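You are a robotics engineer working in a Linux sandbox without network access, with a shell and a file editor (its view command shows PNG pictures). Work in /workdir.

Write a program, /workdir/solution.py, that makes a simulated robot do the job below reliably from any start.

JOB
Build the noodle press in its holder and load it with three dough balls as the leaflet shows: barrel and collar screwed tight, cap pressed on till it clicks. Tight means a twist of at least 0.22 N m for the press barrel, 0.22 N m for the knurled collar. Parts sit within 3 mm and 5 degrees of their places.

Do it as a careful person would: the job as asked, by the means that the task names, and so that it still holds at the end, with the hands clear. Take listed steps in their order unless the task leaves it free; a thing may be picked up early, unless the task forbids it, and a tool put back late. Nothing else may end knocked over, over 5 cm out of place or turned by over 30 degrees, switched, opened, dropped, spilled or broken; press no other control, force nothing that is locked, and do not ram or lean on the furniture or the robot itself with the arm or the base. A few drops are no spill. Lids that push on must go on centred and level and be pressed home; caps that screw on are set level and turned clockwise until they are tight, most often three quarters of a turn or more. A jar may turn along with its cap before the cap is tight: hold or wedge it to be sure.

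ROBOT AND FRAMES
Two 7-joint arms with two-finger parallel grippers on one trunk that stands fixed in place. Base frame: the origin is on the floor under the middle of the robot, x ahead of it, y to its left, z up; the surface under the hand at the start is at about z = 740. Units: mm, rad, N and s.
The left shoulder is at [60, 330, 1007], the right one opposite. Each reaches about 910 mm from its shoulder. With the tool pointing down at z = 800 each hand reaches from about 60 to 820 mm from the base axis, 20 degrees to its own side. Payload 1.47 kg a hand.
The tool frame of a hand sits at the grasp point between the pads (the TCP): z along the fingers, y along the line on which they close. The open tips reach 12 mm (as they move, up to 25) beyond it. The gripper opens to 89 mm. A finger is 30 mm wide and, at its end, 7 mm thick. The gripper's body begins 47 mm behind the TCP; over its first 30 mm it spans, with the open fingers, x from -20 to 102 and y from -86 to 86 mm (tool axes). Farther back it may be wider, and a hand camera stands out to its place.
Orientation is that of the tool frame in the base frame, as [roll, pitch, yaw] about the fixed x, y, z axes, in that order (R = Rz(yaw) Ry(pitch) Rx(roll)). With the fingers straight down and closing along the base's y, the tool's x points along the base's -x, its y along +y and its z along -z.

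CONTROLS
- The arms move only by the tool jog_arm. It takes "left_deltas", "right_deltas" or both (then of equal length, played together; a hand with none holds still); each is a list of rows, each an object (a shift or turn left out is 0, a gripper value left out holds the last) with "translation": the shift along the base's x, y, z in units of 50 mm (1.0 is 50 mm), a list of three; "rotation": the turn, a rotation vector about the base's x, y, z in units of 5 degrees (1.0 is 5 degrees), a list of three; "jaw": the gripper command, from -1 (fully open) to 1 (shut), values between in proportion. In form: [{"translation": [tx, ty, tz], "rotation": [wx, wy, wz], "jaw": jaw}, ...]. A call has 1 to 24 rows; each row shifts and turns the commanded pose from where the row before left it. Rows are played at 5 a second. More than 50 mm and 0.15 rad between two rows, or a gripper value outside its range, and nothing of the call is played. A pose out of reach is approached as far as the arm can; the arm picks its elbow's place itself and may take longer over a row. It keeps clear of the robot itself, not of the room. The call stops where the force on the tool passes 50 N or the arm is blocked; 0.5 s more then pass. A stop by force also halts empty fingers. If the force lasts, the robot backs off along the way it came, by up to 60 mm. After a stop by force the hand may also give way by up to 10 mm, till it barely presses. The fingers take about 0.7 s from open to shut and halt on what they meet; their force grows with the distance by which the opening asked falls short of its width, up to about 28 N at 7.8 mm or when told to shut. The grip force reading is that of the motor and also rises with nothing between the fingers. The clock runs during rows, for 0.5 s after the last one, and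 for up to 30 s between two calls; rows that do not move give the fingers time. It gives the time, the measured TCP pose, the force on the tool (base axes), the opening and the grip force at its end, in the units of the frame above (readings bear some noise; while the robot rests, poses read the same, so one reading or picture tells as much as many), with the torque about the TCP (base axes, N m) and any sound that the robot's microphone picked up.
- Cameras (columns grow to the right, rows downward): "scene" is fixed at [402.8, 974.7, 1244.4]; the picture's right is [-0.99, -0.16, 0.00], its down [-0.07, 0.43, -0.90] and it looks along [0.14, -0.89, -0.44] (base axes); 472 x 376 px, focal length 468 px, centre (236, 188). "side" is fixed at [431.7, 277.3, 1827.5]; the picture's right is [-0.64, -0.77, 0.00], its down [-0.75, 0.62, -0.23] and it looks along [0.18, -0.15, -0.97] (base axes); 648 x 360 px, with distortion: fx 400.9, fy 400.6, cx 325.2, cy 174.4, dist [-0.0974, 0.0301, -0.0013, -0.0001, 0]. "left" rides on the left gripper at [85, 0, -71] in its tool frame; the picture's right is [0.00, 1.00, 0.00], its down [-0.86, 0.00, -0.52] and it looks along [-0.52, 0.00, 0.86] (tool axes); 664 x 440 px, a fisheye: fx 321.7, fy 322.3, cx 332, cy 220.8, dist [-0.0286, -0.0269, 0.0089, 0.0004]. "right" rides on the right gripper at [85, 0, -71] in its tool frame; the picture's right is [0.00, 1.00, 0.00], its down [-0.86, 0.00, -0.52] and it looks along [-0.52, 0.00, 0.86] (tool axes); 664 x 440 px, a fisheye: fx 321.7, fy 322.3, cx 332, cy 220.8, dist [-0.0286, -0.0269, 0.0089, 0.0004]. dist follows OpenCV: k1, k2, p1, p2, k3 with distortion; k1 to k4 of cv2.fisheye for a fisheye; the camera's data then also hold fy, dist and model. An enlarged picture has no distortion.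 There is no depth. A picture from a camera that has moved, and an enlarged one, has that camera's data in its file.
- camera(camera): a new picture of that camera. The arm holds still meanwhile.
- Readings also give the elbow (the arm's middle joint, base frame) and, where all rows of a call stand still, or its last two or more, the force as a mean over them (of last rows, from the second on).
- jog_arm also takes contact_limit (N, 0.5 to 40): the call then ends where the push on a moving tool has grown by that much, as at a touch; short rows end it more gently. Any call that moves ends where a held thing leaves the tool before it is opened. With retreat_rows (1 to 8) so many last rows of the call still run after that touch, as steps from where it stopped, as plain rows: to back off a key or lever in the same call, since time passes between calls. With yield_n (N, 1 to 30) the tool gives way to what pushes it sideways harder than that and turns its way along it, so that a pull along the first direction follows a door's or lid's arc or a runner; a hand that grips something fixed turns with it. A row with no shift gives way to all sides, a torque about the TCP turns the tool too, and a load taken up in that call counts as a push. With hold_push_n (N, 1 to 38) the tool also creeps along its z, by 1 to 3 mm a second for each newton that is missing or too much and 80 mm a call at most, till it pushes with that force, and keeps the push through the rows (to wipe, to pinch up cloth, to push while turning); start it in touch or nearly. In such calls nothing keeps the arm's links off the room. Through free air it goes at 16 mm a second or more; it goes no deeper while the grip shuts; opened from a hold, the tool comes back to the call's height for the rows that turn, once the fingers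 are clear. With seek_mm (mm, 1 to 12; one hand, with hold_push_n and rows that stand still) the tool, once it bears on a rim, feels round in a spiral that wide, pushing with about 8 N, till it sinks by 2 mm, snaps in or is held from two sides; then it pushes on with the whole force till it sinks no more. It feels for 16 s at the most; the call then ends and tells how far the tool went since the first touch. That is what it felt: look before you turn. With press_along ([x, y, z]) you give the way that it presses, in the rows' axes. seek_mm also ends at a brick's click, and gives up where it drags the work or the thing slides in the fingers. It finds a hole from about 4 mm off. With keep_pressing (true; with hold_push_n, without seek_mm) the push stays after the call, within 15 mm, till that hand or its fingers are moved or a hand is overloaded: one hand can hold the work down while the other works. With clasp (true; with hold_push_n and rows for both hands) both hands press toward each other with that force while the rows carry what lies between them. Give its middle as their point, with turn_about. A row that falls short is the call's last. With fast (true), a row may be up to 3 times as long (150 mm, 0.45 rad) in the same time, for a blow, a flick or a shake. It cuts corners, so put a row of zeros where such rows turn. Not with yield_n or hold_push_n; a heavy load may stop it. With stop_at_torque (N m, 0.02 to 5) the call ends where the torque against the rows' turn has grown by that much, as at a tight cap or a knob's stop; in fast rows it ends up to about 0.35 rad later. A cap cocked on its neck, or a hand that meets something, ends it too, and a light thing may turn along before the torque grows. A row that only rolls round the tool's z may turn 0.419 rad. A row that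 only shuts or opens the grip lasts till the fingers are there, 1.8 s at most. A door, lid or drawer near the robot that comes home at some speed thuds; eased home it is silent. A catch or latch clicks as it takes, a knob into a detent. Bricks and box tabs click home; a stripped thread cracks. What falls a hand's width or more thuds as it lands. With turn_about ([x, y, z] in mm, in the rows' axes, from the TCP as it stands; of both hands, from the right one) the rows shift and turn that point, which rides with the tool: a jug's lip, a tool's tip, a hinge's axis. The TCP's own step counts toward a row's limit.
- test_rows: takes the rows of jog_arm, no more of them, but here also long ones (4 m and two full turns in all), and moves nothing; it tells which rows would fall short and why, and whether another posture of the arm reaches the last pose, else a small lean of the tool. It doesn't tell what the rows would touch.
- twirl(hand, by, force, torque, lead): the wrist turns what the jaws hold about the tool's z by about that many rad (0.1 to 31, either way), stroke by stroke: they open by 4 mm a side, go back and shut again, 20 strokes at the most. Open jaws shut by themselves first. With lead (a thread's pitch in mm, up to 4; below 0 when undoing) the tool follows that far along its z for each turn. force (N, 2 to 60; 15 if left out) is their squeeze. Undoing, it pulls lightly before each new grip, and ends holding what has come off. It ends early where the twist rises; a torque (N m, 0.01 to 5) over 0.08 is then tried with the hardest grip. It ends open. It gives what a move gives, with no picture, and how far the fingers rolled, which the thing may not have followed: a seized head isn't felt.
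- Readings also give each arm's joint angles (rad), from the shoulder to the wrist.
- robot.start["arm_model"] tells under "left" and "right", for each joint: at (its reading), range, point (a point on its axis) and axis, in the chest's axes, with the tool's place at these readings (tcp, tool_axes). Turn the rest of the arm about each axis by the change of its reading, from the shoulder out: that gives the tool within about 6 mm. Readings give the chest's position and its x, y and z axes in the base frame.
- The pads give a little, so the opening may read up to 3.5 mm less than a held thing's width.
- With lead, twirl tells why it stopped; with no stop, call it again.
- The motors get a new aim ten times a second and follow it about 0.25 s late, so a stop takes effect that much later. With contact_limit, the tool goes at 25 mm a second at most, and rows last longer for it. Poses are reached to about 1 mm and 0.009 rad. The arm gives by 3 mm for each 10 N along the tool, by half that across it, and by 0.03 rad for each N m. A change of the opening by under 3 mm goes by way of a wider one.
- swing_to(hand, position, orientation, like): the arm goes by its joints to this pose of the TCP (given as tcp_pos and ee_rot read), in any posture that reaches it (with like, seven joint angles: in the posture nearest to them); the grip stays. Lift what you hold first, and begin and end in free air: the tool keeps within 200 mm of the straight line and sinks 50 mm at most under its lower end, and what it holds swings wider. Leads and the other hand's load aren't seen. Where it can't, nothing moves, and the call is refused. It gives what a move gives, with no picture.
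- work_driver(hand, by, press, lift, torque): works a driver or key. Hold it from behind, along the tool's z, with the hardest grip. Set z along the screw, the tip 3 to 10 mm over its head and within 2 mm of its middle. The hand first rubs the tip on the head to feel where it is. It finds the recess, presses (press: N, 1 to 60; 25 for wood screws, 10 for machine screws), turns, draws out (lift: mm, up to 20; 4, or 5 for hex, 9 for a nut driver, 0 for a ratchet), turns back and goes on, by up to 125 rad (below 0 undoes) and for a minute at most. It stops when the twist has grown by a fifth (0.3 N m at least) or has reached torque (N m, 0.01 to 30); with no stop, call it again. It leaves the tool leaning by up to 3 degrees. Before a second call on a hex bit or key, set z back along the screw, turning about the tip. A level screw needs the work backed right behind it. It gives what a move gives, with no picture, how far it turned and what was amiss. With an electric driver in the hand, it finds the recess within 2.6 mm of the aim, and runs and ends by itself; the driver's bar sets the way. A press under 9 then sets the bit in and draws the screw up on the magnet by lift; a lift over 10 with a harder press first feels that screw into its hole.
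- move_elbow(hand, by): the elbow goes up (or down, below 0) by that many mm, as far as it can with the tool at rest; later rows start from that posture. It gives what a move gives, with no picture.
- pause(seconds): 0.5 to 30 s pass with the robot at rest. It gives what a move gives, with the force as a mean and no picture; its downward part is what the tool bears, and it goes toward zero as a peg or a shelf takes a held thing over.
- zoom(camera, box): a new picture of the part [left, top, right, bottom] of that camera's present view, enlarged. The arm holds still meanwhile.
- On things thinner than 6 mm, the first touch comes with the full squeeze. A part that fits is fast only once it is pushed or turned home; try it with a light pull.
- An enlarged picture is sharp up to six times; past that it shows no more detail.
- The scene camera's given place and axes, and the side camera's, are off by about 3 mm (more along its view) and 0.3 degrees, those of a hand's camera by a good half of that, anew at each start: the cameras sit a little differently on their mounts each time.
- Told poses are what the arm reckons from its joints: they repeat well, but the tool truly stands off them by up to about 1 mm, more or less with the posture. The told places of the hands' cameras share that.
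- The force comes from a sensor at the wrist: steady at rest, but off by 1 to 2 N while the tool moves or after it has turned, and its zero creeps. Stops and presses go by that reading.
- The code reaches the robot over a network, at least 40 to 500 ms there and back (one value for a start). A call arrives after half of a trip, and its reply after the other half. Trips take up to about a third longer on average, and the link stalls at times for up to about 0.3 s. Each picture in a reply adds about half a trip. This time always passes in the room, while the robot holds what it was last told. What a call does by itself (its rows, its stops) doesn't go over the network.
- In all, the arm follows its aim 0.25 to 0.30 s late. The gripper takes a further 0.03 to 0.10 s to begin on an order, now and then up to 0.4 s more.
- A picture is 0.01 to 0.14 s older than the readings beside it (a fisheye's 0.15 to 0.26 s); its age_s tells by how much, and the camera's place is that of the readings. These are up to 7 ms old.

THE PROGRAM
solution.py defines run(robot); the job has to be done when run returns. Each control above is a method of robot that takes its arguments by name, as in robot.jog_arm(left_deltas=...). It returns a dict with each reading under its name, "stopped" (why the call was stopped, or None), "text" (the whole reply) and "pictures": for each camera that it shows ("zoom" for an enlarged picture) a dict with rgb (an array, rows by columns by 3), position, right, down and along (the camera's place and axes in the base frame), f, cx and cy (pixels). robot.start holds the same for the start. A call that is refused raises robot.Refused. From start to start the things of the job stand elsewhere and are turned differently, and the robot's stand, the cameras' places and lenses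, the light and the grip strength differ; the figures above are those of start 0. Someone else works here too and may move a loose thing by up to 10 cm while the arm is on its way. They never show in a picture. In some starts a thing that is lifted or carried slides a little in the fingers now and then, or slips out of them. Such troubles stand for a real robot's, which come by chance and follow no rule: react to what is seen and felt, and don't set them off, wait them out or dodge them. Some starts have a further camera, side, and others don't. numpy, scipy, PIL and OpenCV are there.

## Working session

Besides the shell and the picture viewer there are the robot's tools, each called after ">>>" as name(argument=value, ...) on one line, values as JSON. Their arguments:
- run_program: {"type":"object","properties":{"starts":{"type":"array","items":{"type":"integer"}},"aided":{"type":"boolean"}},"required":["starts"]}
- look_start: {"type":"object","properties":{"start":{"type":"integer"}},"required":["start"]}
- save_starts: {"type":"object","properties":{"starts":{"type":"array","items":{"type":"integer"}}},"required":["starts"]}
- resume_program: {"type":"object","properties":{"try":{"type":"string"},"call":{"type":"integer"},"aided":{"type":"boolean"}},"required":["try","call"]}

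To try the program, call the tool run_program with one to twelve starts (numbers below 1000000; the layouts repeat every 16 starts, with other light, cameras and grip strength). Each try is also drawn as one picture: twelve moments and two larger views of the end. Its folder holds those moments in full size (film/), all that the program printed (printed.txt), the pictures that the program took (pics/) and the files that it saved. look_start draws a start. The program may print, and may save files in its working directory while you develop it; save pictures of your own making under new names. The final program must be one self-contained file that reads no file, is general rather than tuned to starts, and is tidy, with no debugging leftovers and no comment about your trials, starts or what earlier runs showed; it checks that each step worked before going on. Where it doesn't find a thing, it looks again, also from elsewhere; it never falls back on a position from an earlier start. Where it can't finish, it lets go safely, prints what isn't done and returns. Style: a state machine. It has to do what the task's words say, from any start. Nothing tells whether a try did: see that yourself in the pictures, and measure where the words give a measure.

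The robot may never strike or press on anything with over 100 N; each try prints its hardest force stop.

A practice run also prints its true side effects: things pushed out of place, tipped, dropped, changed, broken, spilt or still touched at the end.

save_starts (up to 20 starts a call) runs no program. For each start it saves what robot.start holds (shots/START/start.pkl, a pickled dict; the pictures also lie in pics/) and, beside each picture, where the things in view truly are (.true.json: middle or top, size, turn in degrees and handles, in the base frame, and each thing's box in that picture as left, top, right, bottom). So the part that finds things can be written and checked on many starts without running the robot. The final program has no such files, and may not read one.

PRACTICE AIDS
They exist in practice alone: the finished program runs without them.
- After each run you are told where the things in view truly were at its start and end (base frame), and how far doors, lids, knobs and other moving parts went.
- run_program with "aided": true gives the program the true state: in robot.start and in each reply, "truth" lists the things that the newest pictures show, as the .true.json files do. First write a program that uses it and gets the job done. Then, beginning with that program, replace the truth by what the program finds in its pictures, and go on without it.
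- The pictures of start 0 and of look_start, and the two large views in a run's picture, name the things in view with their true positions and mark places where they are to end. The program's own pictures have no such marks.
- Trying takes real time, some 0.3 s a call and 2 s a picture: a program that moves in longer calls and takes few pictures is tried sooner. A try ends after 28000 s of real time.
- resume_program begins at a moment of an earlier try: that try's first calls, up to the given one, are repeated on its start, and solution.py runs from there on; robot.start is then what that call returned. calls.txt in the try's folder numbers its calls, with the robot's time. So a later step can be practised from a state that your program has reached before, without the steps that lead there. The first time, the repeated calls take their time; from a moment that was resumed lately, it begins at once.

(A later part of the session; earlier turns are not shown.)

View /workdir/pics/all_left.png

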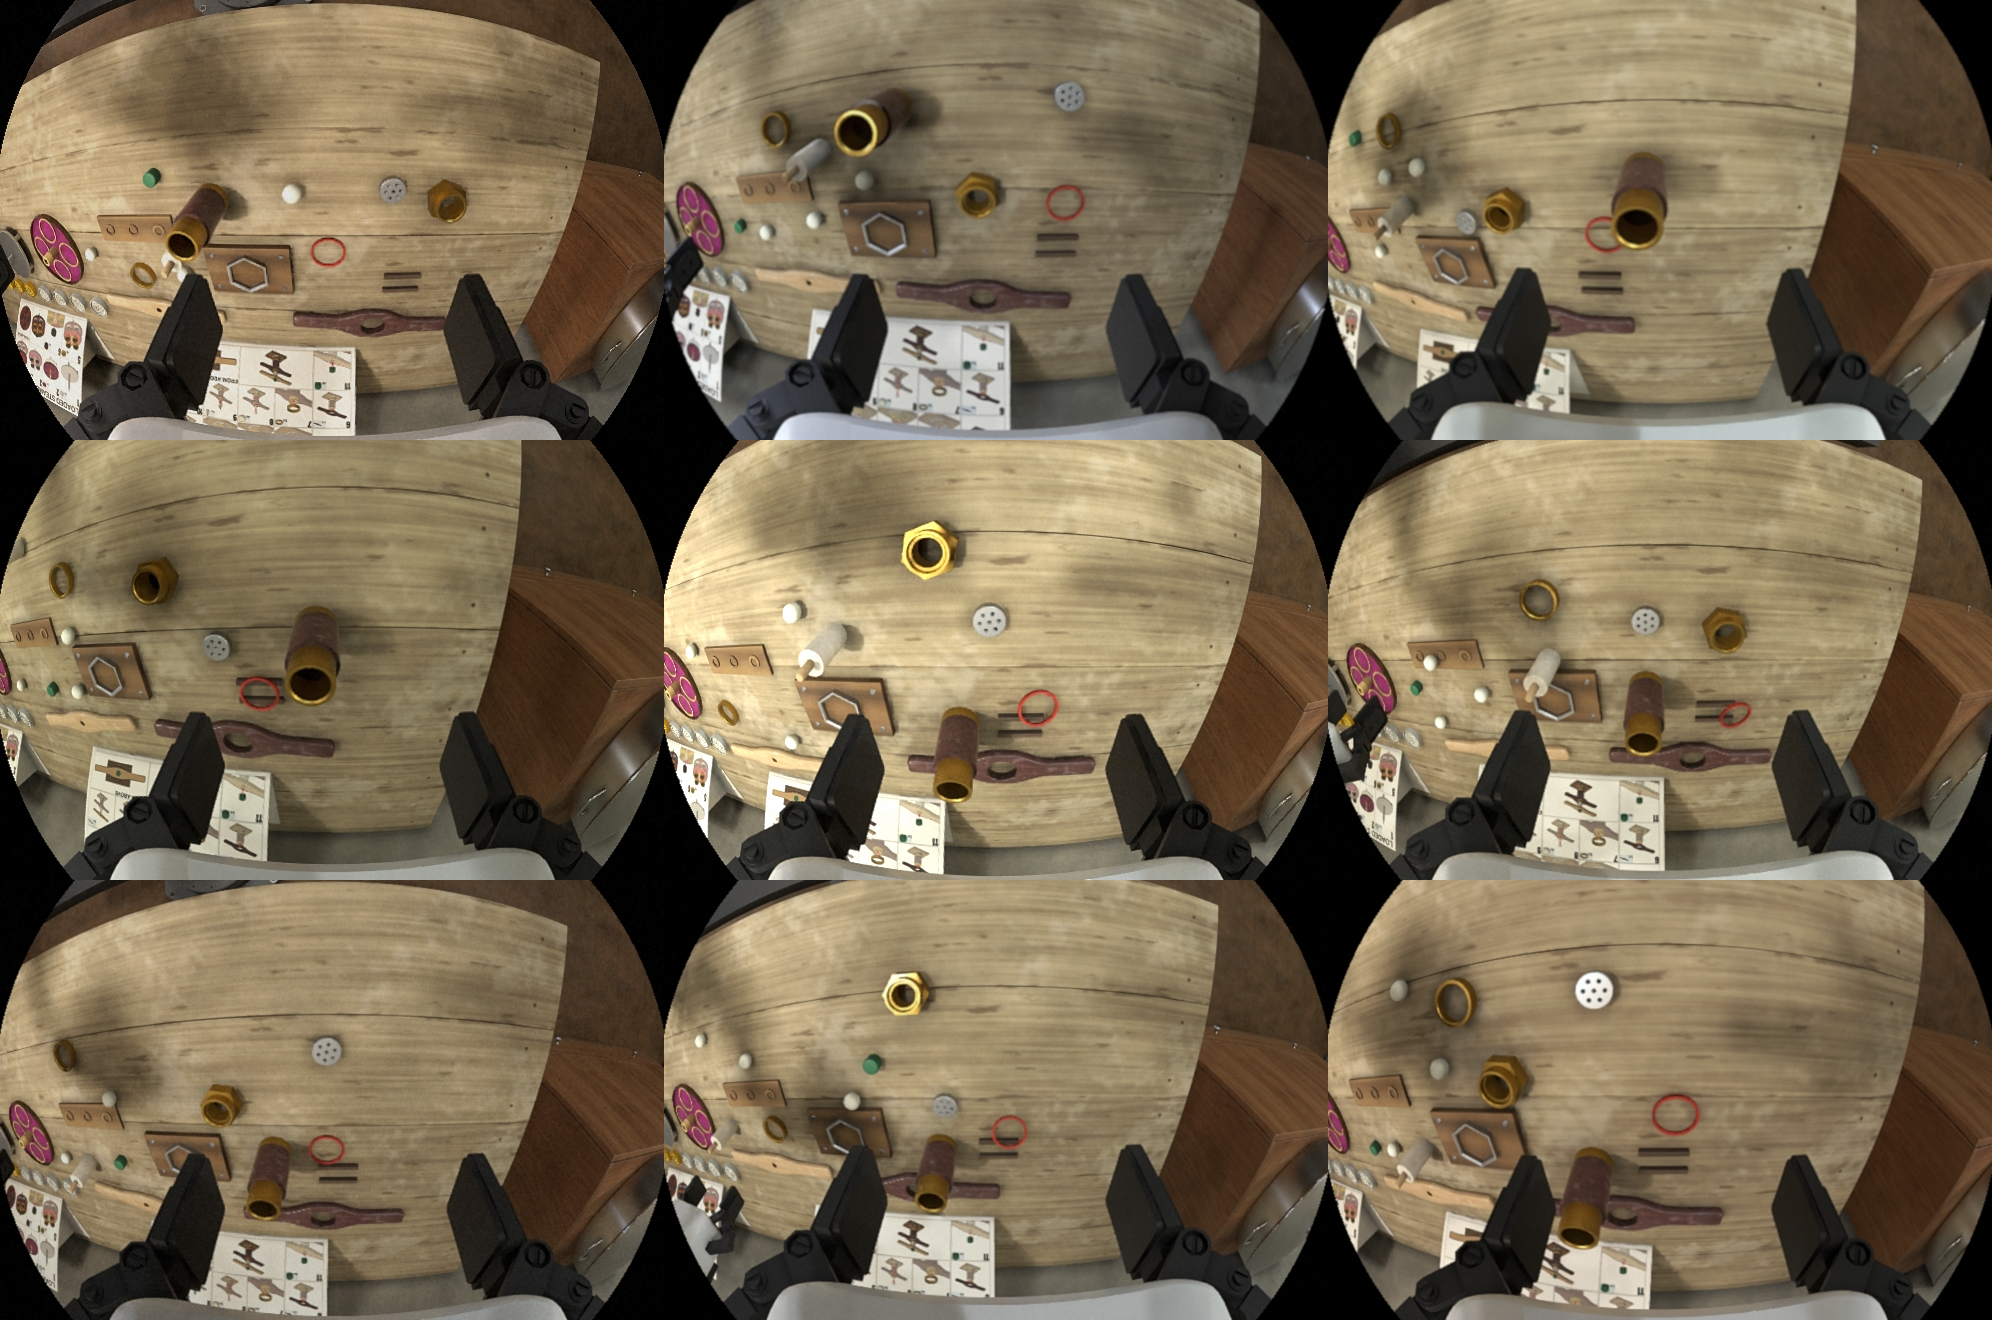

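```bash
cd /workdir && cat > solution.py <<'EOF'
import numpy as np
from PIL import Image
def run(robot):
    def z(cam, box, name):
        r = robot.zoom(camera=cam, box=box)
        p = r['pictures']['zoom']
        print(name, {k:(v if k!='rgb' else v.shape) for k,v in p.items()})
        print(r['text'])
        Image.fromarray(p['rgb']).save(name+'.png')
    z('scene', [0,40,210,220], 'leaf_all')
    z('scene', [10,60,100,140], 'leaf_a')
    z('scene', [90,55,180,135], 'leaf_b')
    z('scene', [25,120,115,200], 'leaf_c')
    z('scene', [105,105,205,190], 'leaf_d')
    z('scene', [40,150,140,230], 'leaf_e')
    print([a for a in dir(robot) if not a.startswith('_')])
EOF
```

```text
(no output)
```

>>> run_program(starts=[1])

```text
start 1: the program ran to its end; ended at 2 s after 6 calls; force stops 0; side effects: none; picture: runs/003_start1/film.png
truly, at the start (base frame, mm): six-sided die ring middle [535.0, 164.0, 757.0], turned -76.0 degrees; seven-hole die middle [395.0, 282.0, 747.0], turned -122.0 degrees; rubber seal middle [551.0, 291.0, 742.0], turned 99.0 degrees; dark handle yoke middle [731.0, 168.0, 749.0], turned -95.0 degrees; stiff dough ball middle [508.0, 2.0, 754.0], turned 19.0 degrees; stiff dough ball middle [574.0, -108.0, 754.0], turned -49.0 degrees; stiff dough ball middle [600.0, -236.0, 754.0], turned 168.0 degrees; plunger peg middle [460.0, -71.0, 792.0], turned -15.0 degrees; pale plunger bar middle [715.0, -173.0, 748.0], turned -91.0 degrees; press barrel middle [409.0, 52.0, 803.0], turned -15.0 degrees; knurled collar middle [415.0, -150.0, 747.0], turned 91.0 degrees; plunger cap middle [590.0, -316.0, 750.0], turned 12.0 degrees
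truly, at the end (base frame, mm): six-sided die ring middle [535.0, 164.0, 757.0], turned -76.0 degrees; seven-hole die middle [395.0, 282.0, 747.0], turned -122.0 degrees; rubber seal middle [551.0, 291.0, 742.0], turned 99.0 degrees; dark handle yoke middle [731.0, 168.0, 749.0], turned -95.0 degrees; stiff dough ball middle [508.0, 2.0, 754.0], turned 19.0 degrees; stiff dough ball middle [574.0, -108.0, 754.0], turned -49.0 degrees; stiff dough ball middle [600.0, -236.0, 754.0], turned 168.0 degrees; plunger peg middle [460.0, -71.0, 792.0], turned -15.0 degrees; pale plunger bar middle [715.0, -173.0, 748.0], turned -91.0 degrees; press barrel middle [409.0, 52.0, 803.0], turned -15.0 degrees; knurled collar middle [415.0, -150.0, 747.0], turned 91.0 degrees; plunger cap middle [590.0, -316.0, 750.0], turned 12.0 degrees
leaf_all {'position': array([   6. ,  721.8, 1174.3]), 'right': array([-0.7826, -0.6225,  0.    ]), 'down': array([-0.2339,  0.2941, -0.9267]), 'along': array([ 0.5769, -0.7253, -0.3758]), 'f': 1079.0, 'cx': 493.0, 'cy': 309.2, 'age_s': 0.033, 'rgb': (376, 472, 3)}
2.09 times; it has an f, cx and cy of its own
leaf_a {'position': array([   6. ,  721.8, 1174.3]), 'right': array([-0.7826, -0.6225,  0.    ]), 'down': array([-0.2339,  0.2941, -0.9267]), 'along': array([ 0.5769, -0.7253, -0.3758]), 'f': 2427.7, 'cx': 1086.7, 'cy': 601.6, 'age_s': 0.024, 'rgb': (376, 472, 3)}
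4.70 times; it has an f, cx and cy of its own
leaf_b {'position': array([   6. ,  721.8, 1174.3]), 'right': array([-0.7826, -0.6225,  0.    ]), 'down': array([-0.2339,  0.2941, -0.9267]), 'along': array([ 0.5769, -0.7253, -0.3758]), 'f': 2427.7, 'cx': 710.7, 'cy': 625.1, 'age_s': 0.015, 'rgb': (376, 472, 3)}
4.70 times; it has an f, cx and cy of its own
leaf_c {'position': array([   6. ,  721.8, 1174.3]), 'right': array([-0.7826, -0.6225,  0.    ]), 'down': array([-0.2339,  0.2941, -0.9267]), 'along': array([ 0.5769, -0.7253, -0.3758]), 'f': 2427.7, 'cx': 1016.2, 'cy': 319.6, 'age_s': 0.029, 'rgb': (376, 472, 3)}
4.70 times; it has an f, cx and cy of its own
leaf_d {'position': array([   6. ,  721.8, 1174.3]), 'right': array([-0.7826, -0.6225,  0.    ]), 'down': array([-0.2339,  0.2941, -0.9267]), 'along': array([ 0.5769, -0.7253, -0.3758]), 'f': 2284.9, 'cx': 594.3, 'cy': 367.2, 'age_s': 0.021, 'rgb': (376, 472, 3)}
4.42 times; it has an f, cx and cy of its own
leaf_e {'position': array([   6. ,  721.8, 1174.3]), 'right': array([-0.7826, -0.6225,  0.    ]), 'down': array([-0.2339,  0.2941, -0.9267]), 'along': array([ 0.5769, -0.7253, -0.3758]), 'f': 2427.7, 'cx': 922.2, 'cy': 178.6, 'age_s': 0.032, 'rgb': (376, 472, 3)}
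4.70 times; it has an f, cx and cy of its own
['Refused', 'start']
```

```bash
cd /workdir && ls -R runs/003_start1 | head -60; cat runs/003_start1/calls.txt; python3 -c "
from PIL import Image
W=Image.new('RGB',(472*3,376*2))
for i,n in enumerate(['a','b','all','c','d','e']):
    W.paste(Image.open(f'runs/003_start1/leaf_{n}.png'),(472*(i%3),376*(i//3)))
W.save('pics/leaf.png')
"
```

```text
runs/003_start1:
calls.txt
film
film.png
leaf_a.png
leaf_all.png
leaf_b.png
leaf_c.png
leaf_d.png
leaf_e.png
pics
printed.txt
solution.py

runs/003_start1/film:
00_0s.png
01_0s.png
02_0s.png
03_0s.png
04_0s.png
05_0s.png
06_2s.png
07_2s.png
08_2s.png
09_2s.png
10_2s.png
11_2s.png

runs/003_start1/pics:
000_left.json
000_left.png
000_right.json
000_right.png
000_scene.json
000_scene.png
000_side.json
000_side.png
001_zoom.json
001_zoom.png
002_zoom.json
002_zoom.png
003_zoom.json
003_zoom.png
004_zoom.json
004_zoom.png
005_zoom.json
005_zoom.png
006_zoom.json
006_zoom.png
1 0.1 s zoom
2 0.4 s zoom
3 0.7 s zoom
4 1.0 s zoom
5 1.3 s zoom
6 1.6 s zoom
```

View /workdir/pics/leaf.png

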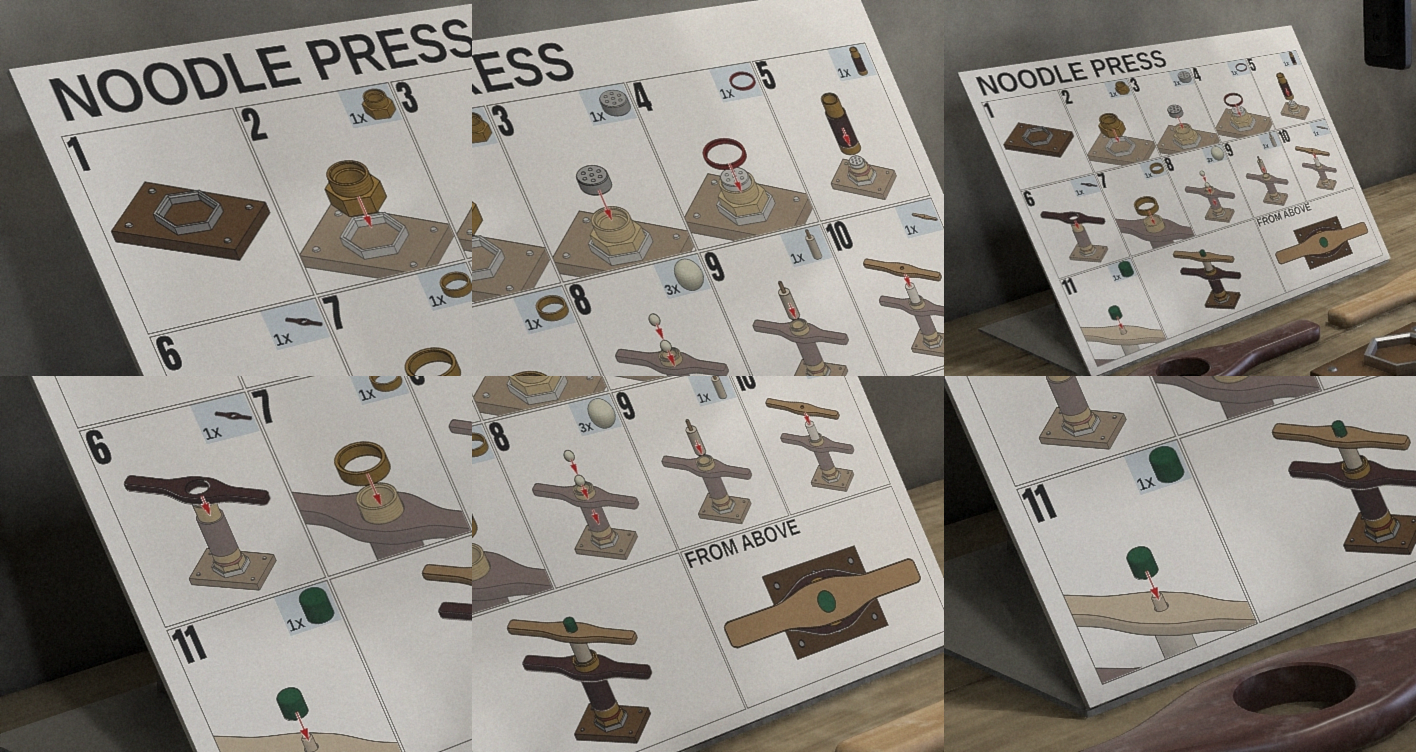

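```bash
cd /workdir && mkdir -p dev && cat > dev/base.py <<'EOF'
import numpy as np, cv2, pickle, math, time
from PIL import Image
from scipy.spatial.transform import Rotation as Rot

def Rz(a): return Rot.from_euler('z',a,degrees=True).as_matrix()
def Ry(a): return Rot.from_euler('y',a,degrees=True).as_matrix()
def Rx(a): return Rot.from_euler('x',a,degrees=True).as_matrix()
DOWN=np.diag([-1.,1,-1])
def project(p,X):
    X=np.asarray(X,float); d=X-p['position']
    x,y,z=d@p['right'],d@p['down'],d@p['along']
    if p.get('model')=='fisheye':
        r=np.hypot(x,y)+1e-9; th=np.arctan2(r,z); k=p['dist']
        s=th*(1+k[0]*th**2+k[1]*th**4+k[2]*th**6+k[3]*th**8)/r
        a,b=x*s,y*s
    else:
        a,b=x/z,y/z
        if p.get('model')=='radial':
            k=p['dist']; r2=a*a+b*b; g=1+k[0]*r2+k[1]*r2**2+k[4]*r2**3
            a,b=a*g+2*k[2]*a*b+k[3]*(r2+2*a*a), b*g+k[2]*(r2+2*b*b)+2*k[3]*a*b
    return np.stack([p['cx']+p['f']*a,p['cy']+p.get('fy',p['f'])*b],-1)
class Dev:
    def __init__(s,robot):
        s.r=robot; s.last=robot.start; s.log=[]
        s.cam={}
        for h in ('left','right'):
            if h in robot.start['pictures']:
                p=robot.start['pictures'][h]; P,R=s.pose(h)
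                s.cam[h]=dict(p,position=R.T@(p['position']-P),right=R.T@p['right'],down=R.T@p['down'],along=R.T@p['along'])
    def pose(s,h):
        return np.array(s.last[h+'_tcp_pos']),Rot.from_euler('xyz',s.last[h+'_ee_rot']).as_matrix()
    def camnow(s,h):
        P,R=s.pose(h); c=s.cam[h]
        return dict(c,position=P+R@c['position'],right=R@c['right'],down=R@c['down'],along=R@c['along'])
    def move(s,h,P,R=None,jaw=None,step=40,**kw):
        P0,R0=s.pose(h)
        if R is None: R=R0
        d=np.array(P,float)-P0; w=Rot.from_matrix(R@R0.T).as_rotvec()
        n=max(1,math.ceil(np.linalg.norm(d)/step),math.ceil(np.linalg.norm(w)/0.14))
        row={'translation':list(d/n/50),'rotation':list(np.degrees(w)/n/5)}
        if jaw is not None: row['jaw']=jaw
        while n>0:
            k=min(n,24); n-=k
            t=time.time()
            s.last=s.r.jog_arm(**{h+'_deltas':[row]*k},**kw)
            print('move',h,np.round(P,1),'->',s.last[h+'_tcp_pos'],s.last[h+'_ee_rot'],s.last['stopped'],list(s.last.get('pictures',{})),'t',s.last['t'],round(time.time()-t,2))
            if s.last['stopped']: break
        return s.last
    def zoomat(s,h,X,mm,name):
        c=s.camnow(h); u=project(c,X); half=mm/2/np.linalg.norm(np.array(X)-c['position'])*c['f']
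        box=[int(u[0]-half*1.5),int(u[1]-half),int(u[0]+half*1.5),int(u[1]+half)]
        box=[max(0,box[0]),max(0,box[1]),min(664,box[2]),min(440,box[3])]
        t=time.time()
        r=s.r.zoom(camera=h,box=box); p=r['pictures']['zoom']
        print(name,box,r['text'],{k:v for k,v in p.items() if k!='rgb'},round(time.time()-t,2))
        s.log.append((name,p)); Image.fromarray(p['rgb']).save(name+'.png')
        return p
    def save(s): pickle.dump(s.log,open('log.pkl','wb'))
EOF
cat dev/base.py > solution.py; cat >> solution.py <<'EOF'
def run(robot):
    d=Dev(robot)
    print(robot.start.get('truth'))
    def view(h,X,name,mm,dist=190,tilt=0,yaw=0):
        # camera axis on X; tilt: extra pitch of tool (-31 => camera looks straight down)
        R=Rz(yaw)@Ry(-tilt)@DOWN
        c=d.cam[h]
        P=np.array(X)-R@(c['position']+dist*c['along'])
        P0,_=d.pose(h)
        d.move(h,[P0[0],P0[1],max(P0[2],960)])
        d.move(h,[P[0],P[1],max(P[2],960)],R)
        d.move(h,P,R)
        d.zoomat(h,X,mm,name)
    d.move('right',[350,-300,1050])
    print(d.last['text'])
    view('left',[535,164,757],'ring_o',90,220)
    view('left',[535,164,757],'ring_t',90,250,-31)
    view('left',[395,282,747],'die_o',60,220)
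    view('left',[551,291,742],'seal_o',70,220)
    view('left',[731,168,749],'yoke_o',100,220)
    view('left',[592,3,755],'holder_o',130,280)
    view('left',[592,3,755],'holder_t',130,290,-31)
    view('left',[409,52,850],'barrel_t',80,230,-31)
    view('left',[409,52,810],'barrel_o',150,280,10)
    d.move('left',[350,300,1050],DOWN)
    view('right',[415,-150,747],'collar_o',70,260)
    view('right',[460,-71,795],'peg_o',120,260,10)
    view('right',[590,-316,750],'cap_o',50,220)
    view('right',[715,-173,748],'bar_o',80,220)
    view('right',[600,-236,754],'ball_o',50,220)
    d.save()
EOF
```

```text
(no output)
```

>>> run_program(starts=[1], aided=true)

```text
start 1: the program ran to its end; ended at 71 s after 58 calls; force stops 0; side effects: none; picture: runs/004_start1/film.png
truly, at the start (base frame, mm): six-sided die ring middle [535.0, 164.0, 757.0], turned -76.0 degrees; seven-hole die middle [395.0, 282.0, 747.0], turned -122.0 degrees; rubber seal middle [551.0, 291.0, 742.0], turned 99.0 degrees; dark handle yoke middle [731.0, 168.0, 749.0], turned -95.0 degrees; stiff dough ball middle [508.0, 2.0, 754.0], turned 19.0 degrees; stiff dough ball middle [574.0, -108.0, 754.0], turned -49.0 degrees; stiff dough ball middle [600.0, -236.0, 754.0], turned 168.0 degrees; plunger peg middle [460.0, -71.0, 792.0], turned -15.0 degrees; pale plunger bar middle [715.0, -173.0, 748.0], turned -91.0 degrees; press barrel middle [409.0, 52.0, 803.0], turned -15.0 degrees; knurled collar middle [415.0, -150.0, 747.0], turned 91.0 degrees; plunger cap middle [590.0, -316.0, 750.0], turned 12.0 degrees
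truly, at the end (base frame, mm): six-sided die ring middle [535.0, 164.0, 757.0], turned -76.0 degrees; seven-hole die middle [395.0, 282.0, 747.0], turned -122.0 degrees; rubber seal middle [551.0, 291.0, 742.0], turned 99.0 degrees; dark handle yoke middle [731.0, 168.0, 749.0], turned -95.0 degrees; stiff dough ball middle [508.0, 2.0, 754.0], turned 19.0 degrees; stiff dough ball middle [574.0, -108.0, 754.0], turned -49.0 degrees; stiff dough ball middle [600.0, -236.0, 754.0], turned 168.0 degrees; plunger peg middle [460.0, -71.0, 792.0], turned -15.0 degrees; pale plunger bar middle [715.0, -173.0, 748.0], turned -91.0 degrees; press barrel middle [409.0, 52.0, 803.0], turned -15.0 degrees; knurled collar middle [415.0, -150.0, 747.0], turned 91.0 degrees; plunger cap middle [590.0, -316.0, 750.0], turned 12.0 degrees; white noodle nest middle [745.0, -416.0, 749.0], turned -150.0 degrees; purple lined steaming tray middle [580.0, -495.0, 765.0], turned -96.0 degrees; white noodle nest middle [745.0, -504.0, 749.0], turned 170.0 degrees; press leaflet middle [899.0, 5.0, 873.0], turned -90.0 degrees
337.2, 'cy': 338.3, 'age_s': 0.232} 0.8
move right [ 365.6 -149.9  960. ] -> [365.0, -150.1, 959.2] [3.14, 0.004, -3.141] None [] t 53.0 0.54
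move right [384.8 -70.9 960. ] -> [385.2, -70.7, 960.4] [-3.138, 0.171, 3.138] None [] t 54.2 0.61
move right [384.8 -70.9 935.9] -> [385.5, -71.1, 936.3] [3.138, 0.178, -3.138] None [] t 55.1 0.35
peg_o [219, 144, 442, 293] 2.78 times; it has an f, cx and cy of its own {'position': array([288.8, -72.1, 990.4]), 'right': array([-0.0063,  1.    ,  0.0037]), 'down': array([0.7509, 0.0023, 0.6605]), 'along': array([ 0.6604,  0.0069, -0.7509]), 'f': 894.7, 'cx': 336.8, 'cy': 339.0, 'age_s': 0.227} 0.81
move right [385.5 -71.1 960. ] -> [384.2, -71.7, 959.7] [3.136, 0.18, -3.137] None [] t 56.4 0.45
move right [ 561.1 -315.9  960. ] -> [561.5, -314.5, 960.6] [3.14, 0.002, 3.14] None [] t 59.1 1.04
move right [ 561.1 -315.9  867.6] -> [562.0, -316.5, 866.8] [3.14, -0.005, 3.138] None [] t 60.4 0.64
cap_o [277, 184, 387, 257] 5.94 times; it has an f, cx and cy of its own {'position': array([ 477.3, -316.5,  937.6]), 'right': array([0.0022, 1.    , 0.0019]), 'down': array([ 0.8595, -0.0028,  0.5111]), 'along': array([ 5.111e-01,  5.000e-04, -8.595e-01]), 'f': 1910.3, 'cx': 331.8, 'cy': 334.0, 'age_s': 0.23} 0.76
move right [ 562.  -316.5  960. ] -> [561.2, -316.5, 960.4] [3.14, -0.003, 3.138] None [] t 62.1 0.65
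move right [ 686.1 -172.9  960. ] -> [687.1, -173.8, 960.5] [-3.138, 0.0, -3.138] None [] t 64.5 0.95
move right [ 686.1 -172.9  865.6] -> [685.9, -172.1, 864.9] [3.141, -0.002, -3.138] None [] t 66.6 0.99
bar_o [242, 163, 418, 280] 3.62 times; it has an f, cx and cy of its own {'position': array([ 601.1, -172.5,  935.8]), 'right': array([-0.0044,  1.    , -0.0015]), 'down': array([0.857 , 0.0045, 0.5152]), 'along': array([ 0.5152,  0.0011, -0.857 ]), 'f': 1165.7, 'cx': 339.9, 'cy': 329.0, 'age_s': 0.218} 0.91
move right [ 685.9 -172.1  960. ] -> [685.2, -171.6, 960.0] [3.141, 0.0, -3.138] None [] t 68.3 0.62
move right [ 571.1 -235.9  960. ] -> [571.4, -236.8, 960.5] [3.136, -0.002, 3.138] None [] t 69.8 0.55
move right [ 571.1 -235.9  871.6] -> [571.2, -234.8, 871.4] [-3.138, -0.002, 3.14] None [] t 71.0 0.62
ball_o [276, 184, 385, 257] 6.00 times; it has an f, cx and cy of its own {'position': array([ 487.1, -234.8,  941.8]), 'right': array([ 0.001 ,  1.    , -0.0037]), 'down': array([0.8577, 0.001 , 0.5141]), 'along': array([ 0.5141, -0.0038, -0.8577]), 'f': 1930.2, 'cx': 341.3, 'cy': 334.0, 'age_s': 0.241} 0.72
```

```bash
cd /workdir && head -c 4500 runs/004_start1/printed.txt | tail -c 2300; cat > dev/mont.py <<'EOF'
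import sys
from PIL import Image, ImageDraw
# usage: mont.py out cols scale files...
out,cols,sc=sys.argv[1],int(sys.argv[2]),float(sys.argv[3]); fs=sys.argv[4:]
ims=[Image.open(f).convert('RGB') for f in fs]
w=int(max(i.width for i in ims)*sc); h=int(max(i.height for i in ims)*sc)
W=Image.new('RGB',(w*cols,h*((len(ims)+cols-1)//cols)))
for k,(i,f) in enumerate(zip(ims,fs)):
    i=i.resize((int(i.width*sc),int(i.height*sc)),Image.LANCZOS)
    ImageDraw.Draw(i).text((3,3),f.split('/')[-1],fill=(255,255,0))
    W.paste(i,(w*(k%cols),h*(k//cols)))
W.save(out)
EOF
cd runs/004_start1; python3 ../../dev/mont.py ../../pics/m1.png 3 1 ring_o.png ring_t.png die_o.png seal_o.png yoke_o.png holder_o.png holder_t.png barrel_t.png barrel_o.png;  python3 ../../dev/mont.py ../../pics/m2.png 3 1 collar_o.png peg_o.png cap_o.png bar_o.png ball_o.png
```

```text
ight_contact_force: [0.0, -0.2, 0.0]
right_moment: [0.02, 0.0, -0.01]
right_opening: 88.7
right_gripper_force: 0.1
right_joint angles: [0.482, -0.681, -0.274, 2.368, -0.171, 1.435, -2.848]
right_elbow: [-62.2, -410.0, 1266.0]
right joints allow a turn about the tool's z of: [6.283, -1.571]
chest position: [0.0, 0.2, 1007.1]
chest axes: [[1.0, -0.0001, 0.0], [0.0001, 1.0, 0.0], [0.0, 0.0, 1.0]]
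move left [ 422.2  190.  1079.9] -> [422.2, 190.3, 1079.8] [-3.142, -0.002, -3.14] None [] t 2.9 0.38
move left [506.5 164.  960. ] -> [506.8, 164.7, 960.1] [3.14, -0.003, -3.14] None [] t 4.4 0.73
move left [506.5 164.  875.1] -> [505.9, 163.4, 875.2] [-3.138, 0.002, 3.141] None [] t 5.8 0.58
ring_o [234, 155, 432, 286] 3.19 times; it has an f, cx and cy of its own {'position': array([421. , 163.8, 945.5]), 'right': array([-0.0015,  1.    , -0.0042]), 'down': array([0.8559, 0.0035, 0.5171]), 'along': array([ 0.5171, -0.0028, -0.8559]), 'f': 1025.0, 'cx': 328.2, 'cy': 333.0, 'age_s': 0.197} 0.98
move left [505.9 163.4 960. ] -> [506.4, 163.9, 960.4] [-3.136, 0.003, -3.14] None [] t 7.5 0.64
move left [571.4 164.  960. ] -> [571.0, 163.0, 959.4] [3.138, -0.539, 3.138] None [] t 9.2 0.64
move left [571.4 164.  903. ] -> [571.7, 163.4, 904.2] [-3.141, -0.541, 3.14] None [] t 10.2 0.42
ring_t [246, 162, 419, 277] 3.69 times; it has an f, cx and cy of its own {'position': array([ 535.4,  164.4, 1007.2]), 'right': array([-0.0054,  1.    , -0.0033]), 'down': array([ 1.    ,  0.0054, -0.0017]), 'along': array([-0.0017, -0.0033, -1.    ]), 'f': 1187.1, 'cx': 329.7, 'cy': 336.9, 'age_s': 0.181} 0.78
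move left [571.7 163.4 960. ] -> [570.9, 164.1, 959.4] [-3.138, -0.541, -3.138] None [] t 11.7 0.53
move left [366.5 282.  960. ] -> [366.9, 282.2, 959.8] [3.138, -0.002, 3.136] None [] t 14.4 1.15
move left [366.5 282.  865.1] -> [366.7, 281.6, 865.4] [3.138, 0.0, -3.138] None [] t 15.6 0.51
die_o [266, 176, 397, 264] 4.96 times; it has an f, cx and cy of its own {'position': array([281.7, 281.1, 935.7]), 'right': array([-0.0043,  1.    ,  0.0027]), 'down': array([0.8559, 0.0023, 0.5172]), 'along': array([ 0.5172,  0.0045, -0.8558]), 'f': 1594.6, 'cx': 334.7, 'cy': 335.8, 'age_s': 0.175} 0.78
move left [366.7 281.6 960. ] -> [367.2, 281.6, 959.3] [3.138, 0.005, -3.139] None [] t 17.4 
```

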